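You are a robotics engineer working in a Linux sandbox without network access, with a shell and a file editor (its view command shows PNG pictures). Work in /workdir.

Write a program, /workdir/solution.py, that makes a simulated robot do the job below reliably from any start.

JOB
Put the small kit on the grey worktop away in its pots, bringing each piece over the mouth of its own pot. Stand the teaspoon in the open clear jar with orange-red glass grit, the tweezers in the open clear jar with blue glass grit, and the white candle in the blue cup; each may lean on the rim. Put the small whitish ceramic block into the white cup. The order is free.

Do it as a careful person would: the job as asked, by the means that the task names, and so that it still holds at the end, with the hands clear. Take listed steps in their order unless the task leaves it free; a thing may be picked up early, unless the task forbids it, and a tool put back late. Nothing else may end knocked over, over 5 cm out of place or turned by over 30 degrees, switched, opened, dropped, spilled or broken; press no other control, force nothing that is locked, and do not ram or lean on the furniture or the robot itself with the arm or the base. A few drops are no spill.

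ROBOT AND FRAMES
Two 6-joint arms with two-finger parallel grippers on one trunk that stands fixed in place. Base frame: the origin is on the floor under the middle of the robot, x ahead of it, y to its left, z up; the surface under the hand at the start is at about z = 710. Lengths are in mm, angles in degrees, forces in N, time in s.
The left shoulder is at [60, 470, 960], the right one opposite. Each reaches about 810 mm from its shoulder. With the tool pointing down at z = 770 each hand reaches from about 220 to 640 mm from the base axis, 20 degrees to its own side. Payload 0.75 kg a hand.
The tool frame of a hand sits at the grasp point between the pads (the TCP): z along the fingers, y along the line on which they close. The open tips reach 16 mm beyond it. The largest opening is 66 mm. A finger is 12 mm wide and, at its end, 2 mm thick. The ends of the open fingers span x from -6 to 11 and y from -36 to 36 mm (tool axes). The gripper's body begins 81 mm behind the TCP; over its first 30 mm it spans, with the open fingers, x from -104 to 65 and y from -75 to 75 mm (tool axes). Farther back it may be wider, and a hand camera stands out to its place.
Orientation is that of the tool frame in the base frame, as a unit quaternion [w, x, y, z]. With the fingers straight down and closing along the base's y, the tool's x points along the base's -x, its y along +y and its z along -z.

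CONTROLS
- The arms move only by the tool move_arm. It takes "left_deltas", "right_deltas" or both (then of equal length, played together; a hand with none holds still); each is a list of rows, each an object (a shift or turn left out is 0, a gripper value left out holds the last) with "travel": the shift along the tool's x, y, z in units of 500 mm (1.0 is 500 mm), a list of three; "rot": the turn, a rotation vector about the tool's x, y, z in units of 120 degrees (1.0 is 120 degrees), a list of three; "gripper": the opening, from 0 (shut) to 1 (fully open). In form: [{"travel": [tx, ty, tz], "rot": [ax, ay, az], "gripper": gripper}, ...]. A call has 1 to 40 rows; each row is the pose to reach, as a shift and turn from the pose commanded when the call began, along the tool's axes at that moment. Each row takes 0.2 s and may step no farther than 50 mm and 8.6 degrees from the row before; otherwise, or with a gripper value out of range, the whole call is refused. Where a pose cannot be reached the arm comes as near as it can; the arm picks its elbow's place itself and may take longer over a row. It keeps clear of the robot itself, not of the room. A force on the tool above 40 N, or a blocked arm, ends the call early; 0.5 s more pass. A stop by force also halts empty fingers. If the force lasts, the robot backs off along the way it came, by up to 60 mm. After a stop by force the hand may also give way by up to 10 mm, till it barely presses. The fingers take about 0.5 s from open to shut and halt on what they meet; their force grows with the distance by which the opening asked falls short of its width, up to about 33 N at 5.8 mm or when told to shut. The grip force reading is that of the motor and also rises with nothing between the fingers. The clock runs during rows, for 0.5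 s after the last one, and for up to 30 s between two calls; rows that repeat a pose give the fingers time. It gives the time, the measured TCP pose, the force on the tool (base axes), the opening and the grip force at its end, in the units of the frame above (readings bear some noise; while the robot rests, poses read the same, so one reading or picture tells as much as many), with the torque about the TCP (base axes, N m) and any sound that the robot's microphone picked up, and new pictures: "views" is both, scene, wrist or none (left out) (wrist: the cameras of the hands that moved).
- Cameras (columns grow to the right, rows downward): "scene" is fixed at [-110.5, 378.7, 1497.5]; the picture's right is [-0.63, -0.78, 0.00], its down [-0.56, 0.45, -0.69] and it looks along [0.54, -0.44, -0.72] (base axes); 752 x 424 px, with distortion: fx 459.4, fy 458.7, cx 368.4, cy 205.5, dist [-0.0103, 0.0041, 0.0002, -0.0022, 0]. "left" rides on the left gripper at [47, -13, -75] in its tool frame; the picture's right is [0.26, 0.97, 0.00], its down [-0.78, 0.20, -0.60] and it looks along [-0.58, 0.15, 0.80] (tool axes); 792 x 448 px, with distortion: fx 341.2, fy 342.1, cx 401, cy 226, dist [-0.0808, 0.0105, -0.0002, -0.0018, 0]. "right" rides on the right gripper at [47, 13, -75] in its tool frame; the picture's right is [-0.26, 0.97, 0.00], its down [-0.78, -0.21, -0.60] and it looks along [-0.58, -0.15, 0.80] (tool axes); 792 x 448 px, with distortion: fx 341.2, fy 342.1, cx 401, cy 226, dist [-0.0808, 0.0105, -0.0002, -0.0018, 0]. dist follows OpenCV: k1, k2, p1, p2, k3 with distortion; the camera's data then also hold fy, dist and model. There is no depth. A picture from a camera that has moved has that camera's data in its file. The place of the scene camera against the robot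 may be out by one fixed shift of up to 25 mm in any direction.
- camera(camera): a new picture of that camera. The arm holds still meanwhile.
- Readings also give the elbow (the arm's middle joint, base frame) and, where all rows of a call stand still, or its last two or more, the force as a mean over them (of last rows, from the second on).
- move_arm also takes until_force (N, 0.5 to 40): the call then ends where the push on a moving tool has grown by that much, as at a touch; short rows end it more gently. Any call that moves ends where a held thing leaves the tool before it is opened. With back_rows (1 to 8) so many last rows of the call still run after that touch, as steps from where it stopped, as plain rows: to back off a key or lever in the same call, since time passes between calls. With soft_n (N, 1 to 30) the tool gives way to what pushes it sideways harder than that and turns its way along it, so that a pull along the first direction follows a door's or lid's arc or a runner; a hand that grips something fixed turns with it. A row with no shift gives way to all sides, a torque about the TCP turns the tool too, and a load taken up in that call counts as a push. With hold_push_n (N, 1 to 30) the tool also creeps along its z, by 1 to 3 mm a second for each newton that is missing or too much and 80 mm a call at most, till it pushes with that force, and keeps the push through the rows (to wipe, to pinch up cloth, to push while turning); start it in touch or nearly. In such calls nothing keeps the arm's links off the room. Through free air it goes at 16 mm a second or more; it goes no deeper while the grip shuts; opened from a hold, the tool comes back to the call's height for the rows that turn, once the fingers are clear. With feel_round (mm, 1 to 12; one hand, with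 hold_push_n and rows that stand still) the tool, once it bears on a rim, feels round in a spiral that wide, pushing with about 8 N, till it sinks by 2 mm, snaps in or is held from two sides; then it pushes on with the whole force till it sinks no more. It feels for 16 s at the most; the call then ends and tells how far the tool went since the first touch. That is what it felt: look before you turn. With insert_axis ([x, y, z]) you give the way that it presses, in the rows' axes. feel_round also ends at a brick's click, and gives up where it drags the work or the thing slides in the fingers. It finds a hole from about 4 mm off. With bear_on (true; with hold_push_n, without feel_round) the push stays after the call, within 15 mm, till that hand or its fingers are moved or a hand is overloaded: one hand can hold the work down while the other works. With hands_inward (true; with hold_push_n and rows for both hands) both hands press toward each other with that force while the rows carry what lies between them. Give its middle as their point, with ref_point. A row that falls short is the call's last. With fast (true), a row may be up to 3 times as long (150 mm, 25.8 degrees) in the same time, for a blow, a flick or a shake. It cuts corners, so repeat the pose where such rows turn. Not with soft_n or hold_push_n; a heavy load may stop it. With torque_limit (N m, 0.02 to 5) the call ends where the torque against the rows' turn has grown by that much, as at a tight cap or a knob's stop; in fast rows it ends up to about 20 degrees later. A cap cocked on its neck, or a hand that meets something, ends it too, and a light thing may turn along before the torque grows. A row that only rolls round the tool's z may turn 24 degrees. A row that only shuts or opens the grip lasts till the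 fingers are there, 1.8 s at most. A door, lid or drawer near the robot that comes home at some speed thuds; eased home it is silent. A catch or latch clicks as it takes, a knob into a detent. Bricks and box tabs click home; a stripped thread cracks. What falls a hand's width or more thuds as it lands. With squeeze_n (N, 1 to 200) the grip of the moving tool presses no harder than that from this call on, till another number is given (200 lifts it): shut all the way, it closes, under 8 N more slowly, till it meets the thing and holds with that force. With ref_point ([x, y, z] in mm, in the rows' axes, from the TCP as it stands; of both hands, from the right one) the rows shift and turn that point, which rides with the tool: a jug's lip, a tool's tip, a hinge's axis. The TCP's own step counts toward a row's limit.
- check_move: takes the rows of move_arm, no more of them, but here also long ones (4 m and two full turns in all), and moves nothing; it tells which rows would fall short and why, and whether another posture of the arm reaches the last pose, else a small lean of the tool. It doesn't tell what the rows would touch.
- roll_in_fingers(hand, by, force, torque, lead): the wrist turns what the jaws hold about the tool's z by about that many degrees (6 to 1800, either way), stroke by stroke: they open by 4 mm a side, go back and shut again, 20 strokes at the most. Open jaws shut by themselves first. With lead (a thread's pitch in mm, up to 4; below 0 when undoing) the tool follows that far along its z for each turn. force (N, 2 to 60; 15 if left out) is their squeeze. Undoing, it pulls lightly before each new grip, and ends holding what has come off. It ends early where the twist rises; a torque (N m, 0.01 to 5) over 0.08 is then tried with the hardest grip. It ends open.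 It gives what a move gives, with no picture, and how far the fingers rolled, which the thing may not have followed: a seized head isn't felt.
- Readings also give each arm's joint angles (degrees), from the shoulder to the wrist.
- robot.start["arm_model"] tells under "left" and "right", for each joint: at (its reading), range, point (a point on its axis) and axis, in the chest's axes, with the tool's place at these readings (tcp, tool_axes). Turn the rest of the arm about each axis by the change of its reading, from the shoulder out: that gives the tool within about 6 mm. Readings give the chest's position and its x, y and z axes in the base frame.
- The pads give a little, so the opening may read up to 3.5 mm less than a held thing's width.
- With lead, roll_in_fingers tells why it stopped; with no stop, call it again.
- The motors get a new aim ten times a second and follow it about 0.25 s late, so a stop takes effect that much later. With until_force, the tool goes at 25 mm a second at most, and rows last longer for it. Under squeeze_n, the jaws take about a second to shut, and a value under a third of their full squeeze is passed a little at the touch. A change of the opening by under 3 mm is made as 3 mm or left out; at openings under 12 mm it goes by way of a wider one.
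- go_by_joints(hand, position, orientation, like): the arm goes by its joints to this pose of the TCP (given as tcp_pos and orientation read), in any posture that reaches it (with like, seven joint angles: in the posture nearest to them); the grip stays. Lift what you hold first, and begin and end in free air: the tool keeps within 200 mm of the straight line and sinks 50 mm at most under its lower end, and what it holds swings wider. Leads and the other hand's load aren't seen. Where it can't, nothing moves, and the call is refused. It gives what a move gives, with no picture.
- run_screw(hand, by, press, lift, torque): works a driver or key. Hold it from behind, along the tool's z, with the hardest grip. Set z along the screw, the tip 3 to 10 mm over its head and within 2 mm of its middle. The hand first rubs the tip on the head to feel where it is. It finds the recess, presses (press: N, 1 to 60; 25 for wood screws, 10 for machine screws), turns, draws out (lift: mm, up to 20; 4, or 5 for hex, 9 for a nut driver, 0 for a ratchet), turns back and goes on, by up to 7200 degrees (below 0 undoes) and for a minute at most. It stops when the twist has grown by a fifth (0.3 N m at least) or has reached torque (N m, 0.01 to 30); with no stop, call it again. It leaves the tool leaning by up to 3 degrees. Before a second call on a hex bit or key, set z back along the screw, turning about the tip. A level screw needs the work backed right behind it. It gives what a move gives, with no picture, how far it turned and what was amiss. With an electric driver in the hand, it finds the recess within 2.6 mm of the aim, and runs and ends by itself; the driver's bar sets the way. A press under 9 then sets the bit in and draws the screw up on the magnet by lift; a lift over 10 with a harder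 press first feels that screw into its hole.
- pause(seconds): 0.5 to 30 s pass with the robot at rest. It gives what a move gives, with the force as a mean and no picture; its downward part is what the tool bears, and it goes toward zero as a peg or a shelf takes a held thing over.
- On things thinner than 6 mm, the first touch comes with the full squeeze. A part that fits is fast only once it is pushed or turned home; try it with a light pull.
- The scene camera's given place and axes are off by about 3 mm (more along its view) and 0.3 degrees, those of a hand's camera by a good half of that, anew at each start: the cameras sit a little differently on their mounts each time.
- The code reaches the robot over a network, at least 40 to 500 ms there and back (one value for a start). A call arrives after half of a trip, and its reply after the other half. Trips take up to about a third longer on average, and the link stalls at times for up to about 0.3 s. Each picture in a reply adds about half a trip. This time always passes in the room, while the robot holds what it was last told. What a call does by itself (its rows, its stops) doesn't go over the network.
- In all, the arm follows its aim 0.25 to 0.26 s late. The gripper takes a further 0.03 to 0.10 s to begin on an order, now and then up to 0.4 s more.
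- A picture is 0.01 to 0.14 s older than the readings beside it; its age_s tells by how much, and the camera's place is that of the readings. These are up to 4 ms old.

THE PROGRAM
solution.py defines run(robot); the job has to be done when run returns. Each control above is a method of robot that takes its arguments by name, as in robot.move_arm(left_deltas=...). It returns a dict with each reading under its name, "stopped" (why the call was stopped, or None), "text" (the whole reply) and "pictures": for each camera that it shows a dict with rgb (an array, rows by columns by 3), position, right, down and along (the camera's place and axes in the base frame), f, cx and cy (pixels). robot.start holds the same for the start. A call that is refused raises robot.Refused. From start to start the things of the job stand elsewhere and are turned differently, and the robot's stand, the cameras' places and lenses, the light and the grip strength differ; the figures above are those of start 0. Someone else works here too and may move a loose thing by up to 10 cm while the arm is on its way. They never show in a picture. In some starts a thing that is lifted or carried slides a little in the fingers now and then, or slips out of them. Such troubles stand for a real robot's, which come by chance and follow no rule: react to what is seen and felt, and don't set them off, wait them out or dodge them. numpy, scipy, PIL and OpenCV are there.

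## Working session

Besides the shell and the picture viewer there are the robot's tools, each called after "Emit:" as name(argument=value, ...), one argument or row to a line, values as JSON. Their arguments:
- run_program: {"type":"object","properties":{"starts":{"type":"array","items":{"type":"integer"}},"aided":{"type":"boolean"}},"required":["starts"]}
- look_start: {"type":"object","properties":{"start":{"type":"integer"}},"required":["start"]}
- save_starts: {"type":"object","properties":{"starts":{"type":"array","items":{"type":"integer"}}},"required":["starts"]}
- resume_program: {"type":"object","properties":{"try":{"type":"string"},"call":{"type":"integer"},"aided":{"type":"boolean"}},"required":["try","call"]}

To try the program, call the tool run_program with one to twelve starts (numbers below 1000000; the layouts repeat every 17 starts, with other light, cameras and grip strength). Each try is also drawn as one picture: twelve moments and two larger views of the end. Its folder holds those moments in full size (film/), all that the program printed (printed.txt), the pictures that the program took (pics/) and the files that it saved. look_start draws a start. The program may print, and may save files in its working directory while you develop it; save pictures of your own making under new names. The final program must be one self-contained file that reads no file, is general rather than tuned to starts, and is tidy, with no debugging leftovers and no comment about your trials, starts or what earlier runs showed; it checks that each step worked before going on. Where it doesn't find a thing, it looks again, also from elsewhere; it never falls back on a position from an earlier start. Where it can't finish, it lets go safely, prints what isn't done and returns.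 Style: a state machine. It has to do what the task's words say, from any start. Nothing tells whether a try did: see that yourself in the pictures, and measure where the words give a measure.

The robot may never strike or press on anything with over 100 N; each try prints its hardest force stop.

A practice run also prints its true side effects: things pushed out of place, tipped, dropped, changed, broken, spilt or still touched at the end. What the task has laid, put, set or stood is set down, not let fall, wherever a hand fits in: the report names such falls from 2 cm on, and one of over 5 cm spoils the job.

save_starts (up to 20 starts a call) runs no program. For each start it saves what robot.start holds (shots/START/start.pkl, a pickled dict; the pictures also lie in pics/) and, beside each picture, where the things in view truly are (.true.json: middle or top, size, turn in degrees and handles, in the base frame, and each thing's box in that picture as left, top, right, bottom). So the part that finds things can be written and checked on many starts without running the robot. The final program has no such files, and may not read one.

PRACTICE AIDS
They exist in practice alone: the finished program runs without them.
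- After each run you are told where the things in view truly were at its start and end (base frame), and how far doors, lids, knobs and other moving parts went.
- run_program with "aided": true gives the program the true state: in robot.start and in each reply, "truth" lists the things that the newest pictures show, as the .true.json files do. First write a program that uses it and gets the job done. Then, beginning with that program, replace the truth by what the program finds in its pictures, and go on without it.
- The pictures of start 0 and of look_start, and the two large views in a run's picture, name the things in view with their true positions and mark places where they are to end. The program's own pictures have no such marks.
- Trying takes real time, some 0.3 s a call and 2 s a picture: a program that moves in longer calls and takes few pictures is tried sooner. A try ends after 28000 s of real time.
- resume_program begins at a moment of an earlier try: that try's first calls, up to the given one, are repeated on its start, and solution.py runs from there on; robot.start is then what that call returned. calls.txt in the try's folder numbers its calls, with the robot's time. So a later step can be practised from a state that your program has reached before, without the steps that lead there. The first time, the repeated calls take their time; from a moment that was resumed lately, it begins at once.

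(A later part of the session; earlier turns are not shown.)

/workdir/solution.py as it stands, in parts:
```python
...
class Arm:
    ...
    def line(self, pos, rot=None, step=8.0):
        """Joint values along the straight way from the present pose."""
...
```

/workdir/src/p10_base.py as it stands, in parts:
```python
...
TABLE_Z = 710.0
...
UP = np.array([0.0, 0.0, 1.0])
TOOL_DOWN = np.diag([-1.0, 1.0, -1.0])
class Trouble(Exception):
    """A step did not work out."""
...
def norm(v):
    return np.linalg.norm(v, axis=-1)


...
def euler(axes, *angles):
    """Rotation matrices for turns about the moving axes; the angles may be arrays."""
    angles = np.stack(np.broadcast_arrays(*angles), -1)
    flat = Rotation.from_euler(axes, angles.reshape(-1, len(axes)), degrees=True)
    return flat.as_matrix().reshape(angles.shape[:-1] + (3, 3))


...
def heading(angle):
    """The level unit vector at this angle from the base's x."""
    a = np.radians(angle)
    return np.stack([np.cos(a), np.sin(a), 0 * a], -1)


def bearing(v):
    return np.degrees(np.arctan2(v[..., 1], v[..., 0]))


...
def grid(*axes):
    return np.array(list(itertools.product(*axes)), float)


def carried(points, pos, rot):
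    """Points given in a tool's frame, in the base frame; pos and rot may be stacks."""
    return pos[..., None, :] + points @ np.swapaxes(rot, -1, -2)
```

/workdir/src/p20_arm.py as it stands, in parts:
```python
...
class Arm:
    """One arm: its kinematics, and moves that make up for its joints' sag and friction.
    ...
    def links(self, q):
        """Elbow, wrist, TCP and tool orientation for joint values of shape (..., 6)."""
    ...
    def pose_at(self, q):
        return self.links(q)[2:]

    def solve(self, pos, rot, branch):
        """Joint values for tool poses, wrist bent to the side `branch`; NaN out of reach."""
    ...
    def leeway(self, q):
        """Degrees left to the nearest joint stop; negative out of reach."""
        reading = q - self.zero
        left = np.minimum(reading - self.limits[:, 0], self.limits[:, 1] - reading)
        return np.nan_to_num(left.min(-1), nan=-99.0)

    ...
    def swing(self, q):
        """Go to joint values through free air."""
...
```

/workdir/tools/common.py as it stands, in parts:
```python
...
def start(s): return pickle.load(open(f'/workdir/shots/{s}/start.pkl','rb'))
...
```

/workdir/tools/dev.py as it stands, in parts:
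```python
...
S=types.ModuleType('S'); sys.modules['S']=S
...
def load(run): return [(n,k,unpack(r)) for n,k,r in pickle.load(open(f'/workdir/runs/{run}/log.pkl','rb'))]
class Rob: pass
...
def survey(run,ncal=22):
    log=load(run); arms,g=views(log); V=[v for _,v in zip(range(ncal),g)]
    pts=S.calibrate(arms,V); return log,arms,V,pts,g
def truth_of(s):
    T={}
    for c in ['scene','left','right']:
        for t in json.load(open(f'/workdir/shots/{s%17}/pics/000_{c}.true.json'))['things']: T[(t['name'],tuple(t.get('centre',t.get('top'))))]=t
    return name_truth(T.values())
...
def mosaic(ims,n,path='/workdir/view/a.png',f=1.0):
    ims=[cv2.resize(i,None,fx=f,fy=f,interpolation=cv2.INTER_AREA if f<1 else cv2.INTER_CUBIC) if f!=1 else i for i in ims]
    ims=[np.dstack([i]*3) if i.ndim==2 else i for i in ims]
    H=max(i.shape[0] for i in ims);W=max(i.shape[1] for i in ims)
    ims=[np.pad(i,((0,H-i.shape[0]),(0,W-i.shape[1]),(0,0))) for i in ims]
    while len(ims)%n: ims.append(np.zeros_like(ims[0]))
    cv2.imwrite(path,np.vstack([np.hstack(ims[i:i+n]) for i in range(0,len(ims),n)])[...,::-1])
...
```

View /workdir/view/a.png

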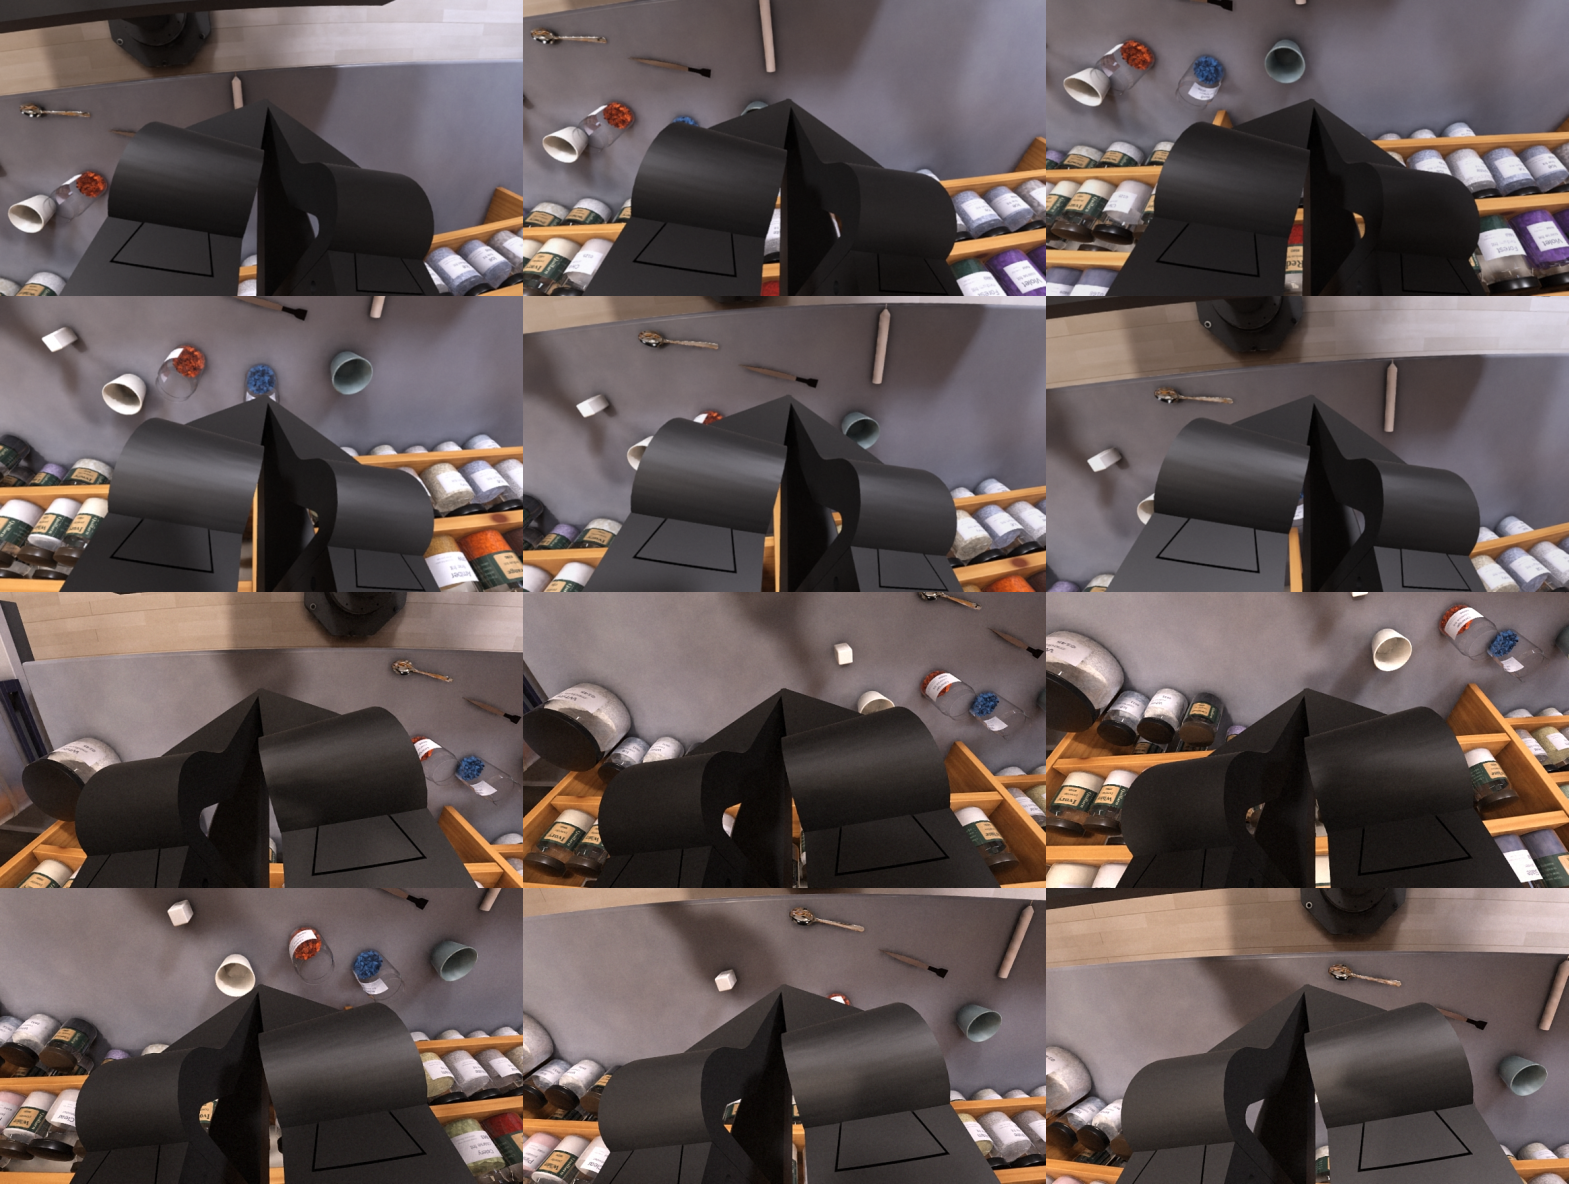

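```bash
cd /workdir && cat > /tmp/a.py <<'E'
import sys; sys.path.insert(0,'/workdir/tools')
from dev import *
import pickle
for run,n in (('005_start0',28),):
    log,arms,V,pts,g=survey(run,n)
    print(arms[0].limits, arms[1].limits)
    p=pts[pts[:,2]>735]
    im=np.full((700,1600,3),255,np.uint8)
    for x,y,z in p: cv2.circle(im,(int(800-y),int(900-x)),2,(int(np.clip((z-710)*1.0,0,255)),0,int(np.clip(255-(z-710),0,255))),-1)
    for x in range(200,900,100): cv2.line(im,(0,900-x),(1600,900-x),(200,200,200)); cv2.putText(im,str(x),(0,900-x),0,.4,(0,0,0))
    for y in range(-700,800,100): cv2.line(im,(800-y,0),(800-y,700),(200,200,200)); cv2.putText(im,str(y),(800-y,690),0,.4,(0,0,0))
    mosaic([im],1,f=0.7)
    print(log[-1][2].keys())
E
python3 /tmp/a.py; sed -n '/^def run/,/^# ---/p' runs/003_start0/solution.py | head -50; grep -n "VIEWS\|POSES" -A6 runs/003_start0/solution.py | head -40
```

```text
[[-175.  175.]
 [-104.   70.]
 [   2.  178.]
 [-175.  175.]
 [-105.  126.]
 [-175.  175.]] [[-175.  175.]
 [-104.   70.]
 [   2.  178.]
 [-175.  175.]
 [-105.  126.]
 [-175.  175.]]
dict_keys(['stopped', 'time_s', 'left_tcp_pos', 'left_orientation', 'left_ft_force', 'left_mean force', 'left_wrist_torque', 'left_gripper_width', 'left_grip_force', 'left_joint angles', 'left_elbow', 'right_tcp_pos', 'right_orientation', 'right_ft_force', 'right_mean force', 'right_wrist_torque', 'right_gripper_width', 'right_grip_force', 'right_joint angles', 'right_elbow', "right joints allow a turn about the tool's z of", 'chest position', 'chest axes', 'truth', 'pictures'])
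def run(robot):
    log=[('start',None,robot.start)]
    def call(name,**k):
        try: r=getattr(robot,name)(**k)
        except robot.Refused as e:
            print('REFUSED',name,k,e); return None
        log.append((name,k,r)); return r
    rng=np.random.default_rng(1)
    call('go_by_joints',hand='right',position=[300,-380,1000],orientation=R2q(DOWN))
    for h,s in (('left',1),('right',-1)):
        poses=[(380,250,960,0,0,0),(380,330,930,0,10,0),(380,120,950,-20,10,0),(340,20,980,-10,10,0),(380,420,950,-30,5,0),(400,250,900,30,10,0),
               (400,100,900,-50,15,0),(380,200,1050,0,0,0),(420,250,900,-30,50,0),(400,0,900,-40,45,0),
               (420,250,900,-30,50,180),(420,100,900,-45,60,180),(420,330,900,0,60,180),(400,200,920,-20,30,90),(400,200,920,-20,30,-90),(380,250,960,0,0,0),(300,380,1000,0,0,0)]
        for x,y,z,yaw,tilt,roll in poses:
            R=rot('z',yaw*s)@rot('y',-tilt)@DOWN@rot('z',roll*s)
            r=call('go_by_joints',hand=h,position=[x,y*s,z],orientation=R2q(R))
            if r is None: continue
            print(h,(x,y*s,z,yaw,tilt,roll),r[h+'_joint angles'],r['stopped'])
            call('camera',camera=h)
    pickle.dump(log,open('log.pkl','wb'))
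```

View /workdir/view/a.png

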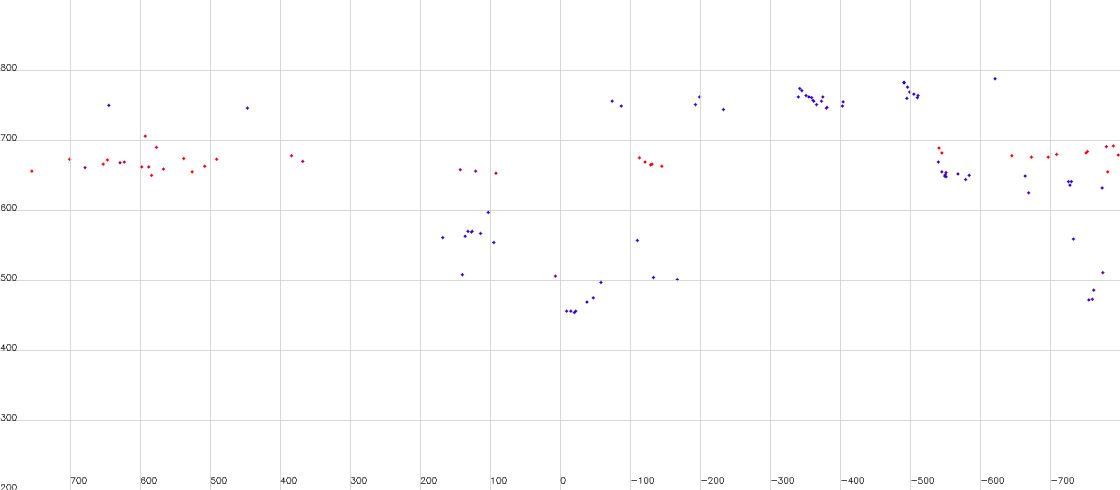

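```bash
cd /workdir && cat > src/p40_bench.py <<'E'
# ------------------------------------------------------------------ the things and the room

@dataclass(eq=False)
class Thing:
    """A piece or a pot. `pos` is its middle on the worktop, None while that is not known."""
    name: str
    length: float
    width: float
    height: float
    pos: np.ndarray = None
    yaw: float = 0.0

    def distance(self, points):
        offset = points - self.pos
        axis, half = heading(self.yaw), (self.length - self.width) / 2
        beside = offset - np.clip(offset @ axis, -half, half)[..., None] * axis
        return edge_distance(norm(beside[..., :2]) - self.width / 2, offset[..., 2] - self.height)


@dataclass(eq=False)
class Pot(Thing):
    mouth: float = 0.0
    floor: float = 0.0
    content: Thing = None

    def distance(self, points):
        """A piece in the pot may lean out to any side."""
        distance = super().distance(points)
        if self.content is None or self.content.length < self.height:
            return distance
        top = self.floor + self.content.length
        overhang = self.mouth * (2 * top / self.height - 1)
        offset = points - self.pos
        cone = overhang * np.minimum(offset[..., 2] / top, 1)
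        return np.minimum(distance, edge_distance(norm(offset[..., :2]) - cone, offset[..., 2] - top))


@dataclass(eq=False)
class Piece(Thing):
    """`grips` lists the end that goes down, how far from it to grip, and the grip's merit."""
    pot: Pot = None
    girth: tuple = ()
    grips: tuple = ()
    tries: int = 0


def edge_distance(a, b):
    """Distance from a solid, given the distances from two of its square-meeting faces."""
    return np.hypot(np.maximum(a, 0), np.maximum(b, 0)) + np.minimum(np.maximum(a, b), 0)


def box_points(low, high, step=22.0):
    axes = [np.linspace(a, b, int(np.ceil((b - a) / step)) + 1) for a, b in zip(low, high)]
    points = grid(*axes)
    return points[((points == low) | (points == high)).any(1)]


HAND_BODY = np.concatenate([box_points((-28, -77, -98), (28, 77, -73)),
                            box_points((30, -25, -95), (66, 25, -70)),
                            box_points((-115, -30, -145), (-35, 30, -90))])
HAND_BALLS = np.array([(0, 0, -5, 42), (0, 0, -50, 62), (0, 52, -85, 42), (0, -52, -85, 42),
                       (48, 0, -82, 34), (-75, 0, -118, 58)], float)


def finger_points(opening):
    points = []
    for z in np.arange(17.0, -70.0, -12.0):
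        back, front, thick = (np.interp(-z, (-17, 42), ends) for ends in ((-4, -25), (7, 28), (2, 22)))
        for x in (back, (back + front) / 2, front):
            points += [(x, side * (opening / 2 + y), z) for side in (1, -1) for y in (0, thick)]
    return np.array(points)


def arm_balls(arm, q):
    """Centres and radii of balls that cover the upper arm, the forearm and the wrist."""
    elbow, wrist, tcp, _ = arm.links(q)
    spots = ([(arm.shoulder, elbow, t) for t in (0.6, 0.8, 1.0)]
             + [(elbow, wrist, t) for t in (0.2, 0.4, 0.6, 0.8, 1.0)]
             + [(wrist, tcp, t) for t in (0.2, 0.4)])
    return np.stack([a + t * (b - a) for a, b, t in spots], -2), np.array([55.0] * 4 + [45.0] * 6)


def all_balls(arm, q):
    centres, radii = arm_balls(arm, q)
    return (np.concatenate([centres, carried(HAND_BALLS[:, :3], *arm.pose_at(q))], -2),
            np.r_[radii, HAND_BALLS[:, 3]])


def ball_gaps(points, radii, balls):
    """For each point with its radius, the gap to the nearest of the balls."""
    return (norm(points[..., None, :] - balls[0]) - balls[1]).min(-1) - radii


class Bench:
    """What is known of the room, and how near a posture of an arm comes to it."""

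    PLATE_X, PLATE_Z, HALF_WIDTH = 183.0, 838.0, 660.0

    def __init__(self, arms, things):
        self.arms, self.things = arms, things
        self.shelf_x = self.edge_x = None

    def other(self, arm):
        return self.arms[1 - self.arms.index(arm)]

    def distance(self, points, ignore=()):
        """Distance from the shelves, the robot's plate and the things; not from the worktop."""
        x, y, z = np.moveaxis(points, -1, 0)
        distances = [self.shelf_x - x, edge_distance(x - self.PLATE_X, z - self.PLATE_Z),
                     edge_distance(self.HALF_WIDTH - abs(y), z - 1050)]
        distances += [thing.distance(points) for thing in self.things
                      if thing.pos is not None and thing not in ignore]
        return np.min(distances, 0)

    def clearance(self, arm, q, opening, load=None, ignore=(), others=None):
        """The least gap round the arm, its hand and its load, for joint values (..., 6).

        The fingertips may touch the worktop. `others` are postures of the other arm to keep
        clear of, by default its present one.
        """
        q = np.nan_to_num(q)
        pos, rot = arm.pose_at(q)
        local = np.concatenate([finger_points(opening), HAND_BODY])
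        hand = carried(local, pos, rot)
        centres, radii = arm_balls(arm, q)
        forearm = centres[..., 3:7, :]
        gaps = [self.distance(hand, ignore), hand[..., 2] - TABLE_Z + 30 * (local[:, 2] > -20),
                self.distance(centres, ignore) - radii, centres[..., 2] - TABLE_Z - radii,
                norm(carried(np.array([(-115.0, 0, -145)]), pos, rot) - forearm) - 50]
        balls = all_balls(arm, q)
        if load is not None:
            held = carried(load.points(), pos, rot)
            gaps += [self.distance(held, ignore) - load.radius, held[..., 2] - TABLE_Z]
            balls = (np.concatenate([balls[0], held], -2), np.r_[balls[1], [load.radius] * held.shape[-2]])
        other = self.other(arm)
        for posture in [other.q] if others is None else others:
            gaps.append(ball_gaps(*balls, all_balls(other, posture)) - 10)
        return np.concatenate(gaps, -1).min(-1)


E
cat > src/p50_plan.py <<'E'
# ------------------------------------------------------------------ planning

@dataclass
class Hold:
    """How a piece sits in a hand: its foot and the way from its top to its foot, in tool axes."""
    piece: Piece
    foot: np.ndarray
    axis: np.ndarray

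    @property
    def radius(self):
        return self.piece.width / 2

    @property
    def length(self):
        return max(self.piece.length, self.piece.height)

    def points(self):
        return self.foot - np.linspace(0, self.length, 9)[:, None] * self.axis

    def upright(self, foot, yaw, lean=0.0):
        """The tool's pose that stands the piece on this point."""
        tilt = np.degrees(np.arctan2(self.axis[0], self.axis[2]))
        rot = euler("Z", yaw) @ TOOL_DOWN @ euler("Y", lean - tilt)
        return foot - rot @ self.foot, rot


@dataclass
class Plan:
    """A way to do a step: postures from the first to the last along a straight line."""
    merit: float
    arm: Arm
    postures: np.ndarray
    hold: Hold = None


def best_line(bench, arm, pos, rot, bonus, gap_of):
    """The best of several straight moves, each given as positions (n, 3) and one orientation.

    Returns its index, merit and postures. The merit is the clearance in mm, less some points
    for postures near a joint's stop, a stretched elbow or a straight wrist.
    """
    q = np.concatenate([arm.solve(pos, rot[:, None], branch) for branch in (1, -1)])
    with np.errstate(invalid="ignore"):
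        ease = np.min([arm.leeway(q) - 4, abs(q[..., 4]) - 10, q[..., 2] - arm.crank - 22], 0).min(-1)
        ease = np.minimum(ease, 45 - abs(np.diff(q, axis=1)).max((1, 2)))
        usable = np.flatnonzero(ease > 0)
    if not len(usable):
        return 0, -np.inf, None
    q, index = q[usable], usable % len(pos)
    gap = gap_of(q)
    merit = (np.minimum(gap, 20) + 0.1 * np.minimum(gap, 50) + 0.25 * np.minimum(ease[usable], 16)
             - abs(q[:, 0, 3]) / 60 + bonus[index])
    merit = np.where(gap > 3, merit, -np.inf)
    best = np.argmax(merit)
    return index[best], merit[best], q[best]


def grasp_pose(piece, end, reach, tilt, flip):
    """The tool's pose for a grip, and the hold that it gives."""
    if piece.height > piece.length:
        rot = euler("Z", piece.yaw + 90 * end + 180 * flip) @ TOOL_DOWN @ euler("Y", tilt)
        foot, axis = piece.pos, -UP
        pos = foot + reach * UP
    else:
        axis = heading(piece.yaw + 180 * end)
        rot = euler("Z", bearing(axis) + 180) @ TOOL_DOWN @ euler("YZ", tilt, 180 * flip)
        foot = piece.pos + axis * piece.length / 2 + UP * piece.height / 2
        tips = np.array([(-4, 0, 17), (7, 0, 17)]) @ rot.T
        pos = foot - reach * axis - tips.mean(0)
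        pos[2] = TABLE_Z - tips[:, 2].min()
    return pos, rot, Hold(piece, (foot - pos) @ rot, axis @ rot)


def open_width(piece):
    return piece.girth[1] + 18


def plan_pick(bench, arm, piece, end, reach, tilt, flip):
    pos, rot, hold = grasp_pose(piece, end, reach, tilt, flip)
    line = pos + np.array([90, 45, 0])[:, None] * UP
    _, merit, postures = best_line(
        bench, arm, line[None], rot[None], np.zeros(1),
        lambda q: bench.clearance(arm, q, open_width(piece), ignore=[piece], others=()).min(-1))
    return Plan(merit, arm, postures, hold)


def plan_place(bench, arm, hold):
    """From over the pot's mouth down to its floor."""
    pot = hold.piece.pot
    feet = pot.pos + np.array([pot.height + 22, pot.height / 2, pot.floor + 4])[:, None] * UP
    poses = [hold.upright(feet, yaw) for yaw in range(0, 360, 10)]
    _, merit, postures = best_line(
        bench, arm, np.array([p[0] for p in poses]), np.array([p[1] for p in poses]), np.zeros(len(poses)),
        lambda q: bench.clearance(arm, q, hold.piece.girth[1] + 10, ignore=[hold.piece], others=()).min(-1))
    return Plan(merit, arm, postures, hold)


def plan_piece(bench, piece):
    """The best pick, judged together with the placing that its hold allows."""
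    plans = []
    for arm, (end, reach, tilt, bonus), flip in itertools.product(bench.arms, piece.grips, (0, 1)):
        pick = plan_pick(bench, arm, piece, end, reach, tilt, flip)
        if np.isfinite(pick.merit):
            place = plan_place(bench, arm, pick.hold)
            pick.merit = min(pick.merit, place.merit) + 0.2 * max(pick.merit, place.merit) + bonus
            pick.grip = end, reach, tilt, flip
            plans.append(pick)
    return max(plans, key=lambda plan: plan.merit, default=Plan(-np.inf, None, None))


def route(bench, arm, goal, load=None, ignore=()):
    """Postures that lead to the goal through free air, by way of up to two others."""
    def gaps(a, b):
        q = np.linspace(a, b, int(abs(b - a).max() / 4) + 2)
        gap = bench.clearance(arm, q, arm.opening, load, ignore)
        return gap - np.maximum(TABLE_Z + 45 - arm.pose_at(q)[0][:, 2], 0)

    needed = min(22, gaps(arm.q, arm.q).min() - 3, gaps(goal, goal).min() - 3)
    if gaps(arm.q, goal).min() >= needed:
        return [goal]
    chance = np.random.default_rng(0)
    spread = np.array([15, 20, 20, 30, 30, 30]) * chance.random((1500, 1)) * 2
    ways = arm.q + chance.random((1500, 1)) * (goal - arm.q) + chance.normal(size=(1500, 6)) * spread
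    ways = ways[(arm.leeway(ways) > 5) & (bench.clearance(arm, ways, arm.opening, load, ignore) > needed + 5)]
    weights = np.array([3, 3, 3, 1, 1, 0.5])
    ways = ways[np.argsort(norm((ways - arm.q) * weights) + norm((ways - goal) * weights))]
    firsts, lasts = [], []
    for way in ways[:250]:
        first, last = gaps(arm.q, way).min() >= needed, gaps(way, goal).min() >= needed
        if first and last:
            return [way, goal]
        firsts += [way] * int(first)
        lasts += [way] * int(last)
    for a, b in itertools.product(firsts[:12], lasts[:12]):
        if gaps(a, b).min() >= needed:
            return [a, b, goal]
    raise Trouble(f"no free way for the {arm.name} arm")


def travel(bench, arm, goal, load=None, ignore=()):
    for way in route(bench, arm, goal, load, ignore):
        legs = int((abs(way - arm.q) / [35, 35, 35, 70, 60, 100]).max()) + 1
        for q in np.linspace(arm.q, way, legs + 1)[1:]:
            arm.swing(q)


def make_things():
    jar, cup = dict(mouth=29, floor=4), dict(mouth=33, floor=5)
    orange, blue = Pot("orange jar", 67, 67, 114, **jar), Pot("blue jar", 67, 67, 114, **jar)
    blue_cup, white_cup = Pot("blue cup", 76, 76, 56, **cup), Pot("white cup", 76, 76, 56, **cup)
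    pieces = [
        Piece("tweezers", 159, 18, 5, pot=blue, girth=(3, 12),
              grips=[(end, 132, tilt, -6 * end - abs(tilt - 20) / 5) for end in (0, 1) for tilt in (10, 20, 30)]),
        Piece("teaspoon", 140, 29, 14, pot=orange, girth=(3, 12),
              grips=[(0, 127, tilt, -abs(tilt - 25) / 5) for tilt in (15, 25, 35)]),
        Piece("block", 37, 37, 50, pot=white_cup, girth=(22, 28),
              grips=[(end, 44, tilt, -abs(tilt) / 5) for end in (0, 1) for tilt in (0, -20, 20)]),
        Piece("candle", 134, 18, 18, pot=blue_cup, girth=(13, 20),
              grips=[(0, reach, tilt, -abs(tilt - 30) / 5) for reach in (80, 100) for tilt in (15, 30, 45)])]
    return pieces, [orange, blue, blue_cup, white_cup]


E
cat > tools/plantest.py <<'E'
import sys; sys.path.insert(0,'/workdir/tools')
from dev import *
import time
def setup(s):
    rob=Rob(); rob.start=pickle.load(open(f'/workdir/shots/{s}/start.pkl','rb')); arms=[S.Arm(rob,h) for h in('left','right')]
    T=truth_of(s); pieces,pots=S.make_things()
    for t in pieces+pots:
        if t.name in T:
            t.pos=np.r_[T[t.name]['c'][:2],710.]; t.yaw=T[t.name]['yaw']+(90 if t.name=='candle' else 0)
        else: print('missing',s,t.name)
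    b=S.Bench(arms,pieces+pots); b.shelf_x=T['candle']['c'][0]+297; b.edge_x=b.shelf_x-375
    return b,pieces,pots
if __name__=='__main__':
  for s in range(17):
    b,pieces,pots=setup(s); out=[]; t0=time.time()
    for p in pieces:
        if p.pos is None or p.pot.pos is None: continue
        pl=S.plan_piece(b,p)
        if np.isfinite(pl.merit):
            pp=S.plan_place(b,pl.arm,pl.hold); pk=S.plan_pick(b,pl.arm,p,*pl.grip)
            out.append(f"{p.name[:4]} {pl.arm.name[0]} {pl.grip} {pk.merit:.0f}/{pp.merit:.0f}")
        else: out.append(p.name[:4]+' NONE')
        p.pos=None; p.pot.content=p
    print(s,' | '.join(out),round(time.time()-t0,1))
E
python3 tools/plantest.py
```

```text
0 twee l (0, 132, 20, 1) 26/25 | teas l (0, 127, 25, 0) 27/20 | bloc NONE | cand l (0, 80, 30, 1) 23/26 0.5
1 twee l (1, 132, 20, 0) 27/25 | teas r (0, 127, 25, 1) 26/20 | bloc NONE | cand l (0, 80, 30, 1) 25/26 0.6
2 twee NONE | teas r (0, 127, 15, 1) 23/17 | bloc NONE | cand l (0, 80, 30, 1) 25/26 0.4
3 twee l (0, 132, 10, 0) 25/21 | teas l (0, 127, 25, 1) 22/20 | bloc NONE | cand l (0, 80, 30, 1) 22/26 0.3
4 twee l (0, 132, 10, 0) 27/20 | teas r (0, 127, 25, 0) 8/20 | bloc NONE | cand NONE 0.4
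5 twee NONE | teas r (0, 127, 25, 1) 25/20 | bloc NONE | cand l (0, 80, 15, 1) 17/7 0.4
6 twee l (0, 132, 10, 1) 17/19 | teas NONE | bloc NONE | cand NONE 0.4
7 twee l (0, 132, 20, 0) 26/25 | teas NONE | bloc NONE | cand NONE 0.4
8 twee l (0, 132, 20, 0) 19/25 | teas NONE | bloc NONE | cand NONE 0.3
9 twee NONE | teas l (0, 127, 25, 0) 17/20 | bloc NONE | cand NONE 0.4
10 twee l (0, 132, 20, 0) 26/25 | teas NONE | bloc NONE | cand NONE 0.5
11 twee l (0, 132, 30, 1) 16/25 | teas r (0, 127, 25, 1) 25/20 | bloc NONE | cand l (0, 80, 30, 1) 23/26 0.4
missing 12 blue cup
12 twee l (0, 132, 20, 1) 27/25 | teas r (0, 127, 25, 0) 27/20 | bloc NONE 0.4
missing 13 blue jar
13 teas r (0, 127, 25, 1) 26/20 | bloc NONE | cand l (0, 80, 30, 1) 23/26 0.3
14 twee NONE | teas r (0, 127, 15, 0) 13/18 | bloc NONE | cand NONE 0.3
15 twee NONE | teas NONE | bloc NONE | cand NONE 0.3
16 twee NONE | teas l (0, 127, 35, 0) 13/21 | bloc NONE | cand NONE 0.2
```

```bash
cd /workdir && cat > /tmp/a.py <<'E'
import sys; sys.path.insert(0,'/workdir/tools')
from plantest import *
def why(s,name):
    b,pieces,pots=setup(s); p=[x for x in pieces if x.name==name][0]
    print('==',s,name,p.pos,p.yaw)
    for arm in b.arms:
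      for (end,reach,tilt,bonus) in p.grips:
        for flip in (0,1):
            pos,rot,hold=S.grasp_pose(p,end,reach,tilt,flip)
            line=pos+np.array([90,45,0])[:,None]*S.UP
            o=[]
            for br in (1,-1):
                q=arm.solve(line,rot[None],br)
                if arm.leeway(q).min()>-15:
                    o.append(f"br{br} lee {arm.leeway(q).min():.0f} q {q[-1].round(0)} gap {b.clearance(arm,q,30,ignore=[p],others=()).round(0)}")
            if o: print(arm.name[0],end,reach,tilt,flip,pos.round(0),o,'place %.0f'%S.plan_place(b,arm,hold).merit)
why(4,'candle'); why(6,'teaspoon'); why(9,'tweezers')
E
python3 /tmp/a.py
```

```text
== 4 candle [303. 330. 710.] 0.0
l 0 80 15 0 [284. 330. 727.] ['br1 lee 30 q [ 39.  22. 147. -98.   9. -44.] gap [ 37.  -8. -36.]', 'br-1 lee 19 q [ 39.  22. 147.  82.  -9. 136.] gap [ 37.  -8. -36.]'] place 26
l 0 80 15 1 [287. 330. 728.] ['br1 lee 30 q [ 39.  22. 147. -96.   9. 133.] gap [38. 19. 16.]', 'br-1 lee 19 q [ 39.  22. 147.  84.  -9. -47.] gap [38. 19. 16.]'] place 7
l 0 80 30 0 [280. 330. 727.] ['br1 lee 22 q [  49.   27.  154. -132.   31.    2.] gap [ -1. -46. -59.]', 'br-1 lee -3 q [  49.   27.  154.   48.  -31. -178.] gap [ -1. -46. -59.]'] place 27
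l 0 80 30 1 [283. 330. 728.] ['br1 lee -5 q [  49.   27.  154. -132.   30. -180.] gap [ 11.  -5. -10.]', 'br-1 lee 23 q [ 49.  27. 154.  48. -30.   0.] gap [ 11.  -5. -10.]'] place 26
l 0 80 45 0 [277. 330. 725.] ['br1 lee 17 q [  62.   39.  156. -129.   53.   16.] gap [-41. -64. -90.]', 'br-1 lee -1 q [  62.   39.  156.   51.  -53. -164.] gap [-41. -64. -90.]'] place 26
l 0 80 45 1 [279. 330. 727.] ['br1 lee -2 q [  61.   38.  156. -129.   53. -165.] gap [ -9. -23. -43.]', 'br-1 lee 17 q [ 61.  38. 156.  51. -53.  15.] gap [ -9. -23. -43.]'] place 26
l 0 100 15 0 [264. 330. 727.] ['br1 lee 27 q [  43.   21.  151. -107.   11.  -31.] gap [ 37.  -8. -53.]', 'br-1 lee 21 q [ 43.  21. 151.  73. -11. 149.] gap [ 37.  -8. -53.]'] place 28
l 0 100 15 1 [267. 330. 728.] ['br1 lee 27 q [  42.   21.  150. -105.   10.  146.] gap [31. -1. -4.]', 'br-1 lee 20 q [ 42.  21. 150.  75. -10. -34.] gap [31. -1. -4.]'] place 25
l 0 100 30 0 [260. 330. 727.] ['br1 lee 20 q [  54.   27.  156. -130.   32.    5.] gap [ -1. -46. -75.]', 'br-1 lee 0 q [  54.   27.  156.   50.  -32. -175.] gap [ -1. -46. -75.]'] place 29
l 0 100 30 1 [263. 330. 728.] ['br1 lee -1 q [  54.   27.  156. -130.   32. -176.] gap [  8. -19. -25.]', 'br-1 lee 20 q [ 54.  27. 156.  50. -32.   4.] gap [  8. -19. -25.]'] place 28
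l 0 100 45 0 [257. 330. 725.] ['br1 lee 16 q [  68.   40.  157. -125.   53.   20.] gap [-41. -73. -97.]', 'br-1 lee 1 q [  68.   40.  157.   55.  -53. -160.] gap [-41. -73. -97.]'] place 28
l 0 100 45 1 [259. 330. 727.] ['br1 lee 0 q [  68.   39.  157. -125.   53. -161.] gap [-18. -38. -54.]', 'br-1 lee 16 q [ 68.  39. 157.  55. -53.  19.] gap [-18. -38. -54.]'] place 28
== 6 teaspoon [318. -85. 710.] 14.0
l 0 127 15 0 [ 257. -100.  727.] ['br1 lee -6 q [ 76.  76.  24. -15.  80. -88.] gap [ 34.  -8. -53.]', 'br-1 lee -6 q [ 76.  76.  24. 165. -80.  92.] gap [ 34.  -8. -53.]'] place 18
l 0 127 15 1 [ 260. -100.  728.] ['br1 lee -6 q [ 76.  76.  24. -15.  80.  92.] gap [ 31.  -9. -15.]', 'br-1 lee -6 q [ 76.  76.  24. 165. -80. -88.] gap [ 31.  -9. -15.]'] place 17
l 0 127 25 0 [ 254. -101.  727.] ['br1 lee -9 q [ 79.  79.  20. -25.  83. -83.] gap [ 12. -33. -74.]', 'br-1 lee -9 q [ 79.  79.  20. 155. -83.  97.] gap [ 12. -33. -74.]'] place 20
l 0 127 25 1 [ 257. -100.  728.] ['br1 lee -9 q [ 79.  79.  20. -25.  83.  97.] gap [ 16. -19. -29.]', 'br-1 lee -9 q [ 79.  79.  20. 155. -83. -83.] gap [ 16. -19. -29.]'] place 20
r 0 127 15 0 [ 257. -100.  727.] ['br1 lee 35 q [  68.   35.  112.  -27.   27. -103.] gap [ 34.  -8. -53.]', 'br-1 lee 14 q [ 68.  35. 112. 153. -27.  77.] gap [ 34.  -8. -53.]'] place 17
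r 0 127 15 1 [ 260. -100.  728.] ['br1 lee 35 q [ 67.  35. 111. -27.  27.  77.] gap [ 31.  -9. -15.]', 'br-1 lee 14 q [  67.   35.  111.  153.  -27. -103.] gap [ 31.  -9. -15.]'] place 17
r 0 127 25 0 [ 254. -101.  727.] ['br1 lee 35 q [ 72.  35. 116. -56.  26. -71.] gap [ 12. -33. -74.]', 'br-1 lee 34 q [ 72.  35. 116. 124. -26. 109.] gap [ 12. -33. -74.]'] place 20
r 0 127 25 1 [ 257. -100.  728.] ['br1 lee 35 q [ 72.  35. 116. -55.  26. 108.] gap [ 16. -19. -29.]', 'br-1 lee 33 q [ 72.  35. 116. 125. -26. -72.] gap [ 16. -19. -29.]'] place 20
r 0 127 35 0 [ 252. -101.  726.] ['br1 lee 33 q [ 77.  37. 119. -80.  31. -44.] gap [-14. -59. -89.]', 'br-1 lee 33 q [ 77.  37. 119. 100. -31. 136.] gap [-14. -59. -89.]'] place 21
r 0 127 35 1 [ 254. -101.  728.] ['br1 lee 33 q [ 76.  37. 119. -79.  31. 135.] gap [ -1. -33. -40.]', 'br-1 lee 33 q [ 76.  37. 119. 101. -31. -45.] gap [ -1. -33. -40.]'] place 21
== 9 tweezers [298. 212. 710.] 120.0
l 0 132 10 0 [326. 163. 727.] ['br1 lee 29 q [50. 41. 97. -2. 52. -9.] gap [31. 14. -9.]', 'br-1 lee -3 q [ 50.  41.  97. 178. -52. 171.] gap [31. 14. -9.]'] place 20
l 0 132 10 1 [325. 165. 728.] ['br1 lee 4 q [ 50.  40.  98.  -2.  51. 171.] gap [31.  6. -5.]', 'br-1 lee -3 q [ 50.  40.  98. 178. -51.  -9.] gap [31.  6. -5.]'] place 19
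l 0 132 20 0 [328. 160. 727.] ['br1 lee 23 q [51. 47. 87. -3. 66. -7.] gap [ 22.   3. -14.]', 'br-1 lee -2 q [ 51.  47.  87. 177. -66. 173.] gap [ 22.   3. -14.]'] place 25
l 0 132 20 1 [326. 163. 728.] ['br1 lee 2 q [ 51.  46.  88.  -3.  66. 173.] gap [ 22.  -4. -13.]', 'br-1 lee -2 q [ 51.  46.  88. 177. -66.  -7.] gap [ 22.  -4. -13.]'] place 25
l 0 132 30 0 [329. 158. 727.] ['br1 lee 16 q [51. 54. 75. -4. 81. -7.] gap [ 14.  -7. -27.]', 'br-1 lee -1 q [ 51.  54.  75. 176. -81. 173.] gap [ 14.  -7. -27.]'] place 25
l 0 132 30 1 [328. 160. 728.] ['br1 lee 2 q [ 51.  53.  76.  -4.  80. 173.] gap [  7.  -7. -25.]', 'br-1 lee -1 q [ 51.  53.  76. 176. -80.  -7.] gap [  7.  -7. -25.]'] place 25
l 1 132 10 0 [270. 261. 727.] ['br1 lee 18 q [ 43.  24. 139.  22.   8. 142.] gap [42.  1. -6.]', 'br-1 lee 1 q [  43.   24.  139. -158.   -8.  -38.] gap [42.  1. -6.]'] place 20
l 1 132 10 1 [271. 259. 728.] ['br1 lee 39 q [ 43.  24. 139.  20.   8. -37.] gap [42.  2. -1.]', 'br-1 lee 1 q [  43.   24.  139. -160.   -8.  143.] gap [42.  2. -1.]'] place 19
l 1 132 20 0 [268. 264. 727.] ['br1 lee 31 q [ 40.  24. 146. 143.  11.  18.] gap [ 25. -10. -17.]', 'br-1 lee 13 q [  40.   24.  146.  -37.  -11. -162.] gap [ 25. -10. -17.]'] place 25
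l 1 132 20 1 [270. 261. 728.] ['br1 lee 15 q [  40.   24.  146.  141.   11. -160.] gap [ 32.  -6. -10.]', 'br-1 lee 21 q [ 40.  24. 146. -39. -11.  20.] gap [ 32.  -6. -10.]'] place 25
l 1 132 30 0 [267. 266. 727.] ['br1 lee 19 q [ 37.  27. 152. 156.  29.   1.] gap [ -1. -19. -28.]', 'br-1 lee -4 q [  37.   27.  152.  -24.  -29. -179.] gap [ -1. -19. -28.]'] place 25
l 1 132 30 1 [268. 264. 728.] ['br1 lee -3 q [  37.   27.  151.  156.   28. -178.] gap [ 19. -12. -18.]', 'br-1 lee 25 q [ 37.  27. 151. -24. -28.   2.] gap [ 19. -12. -18.]'] place 25
```

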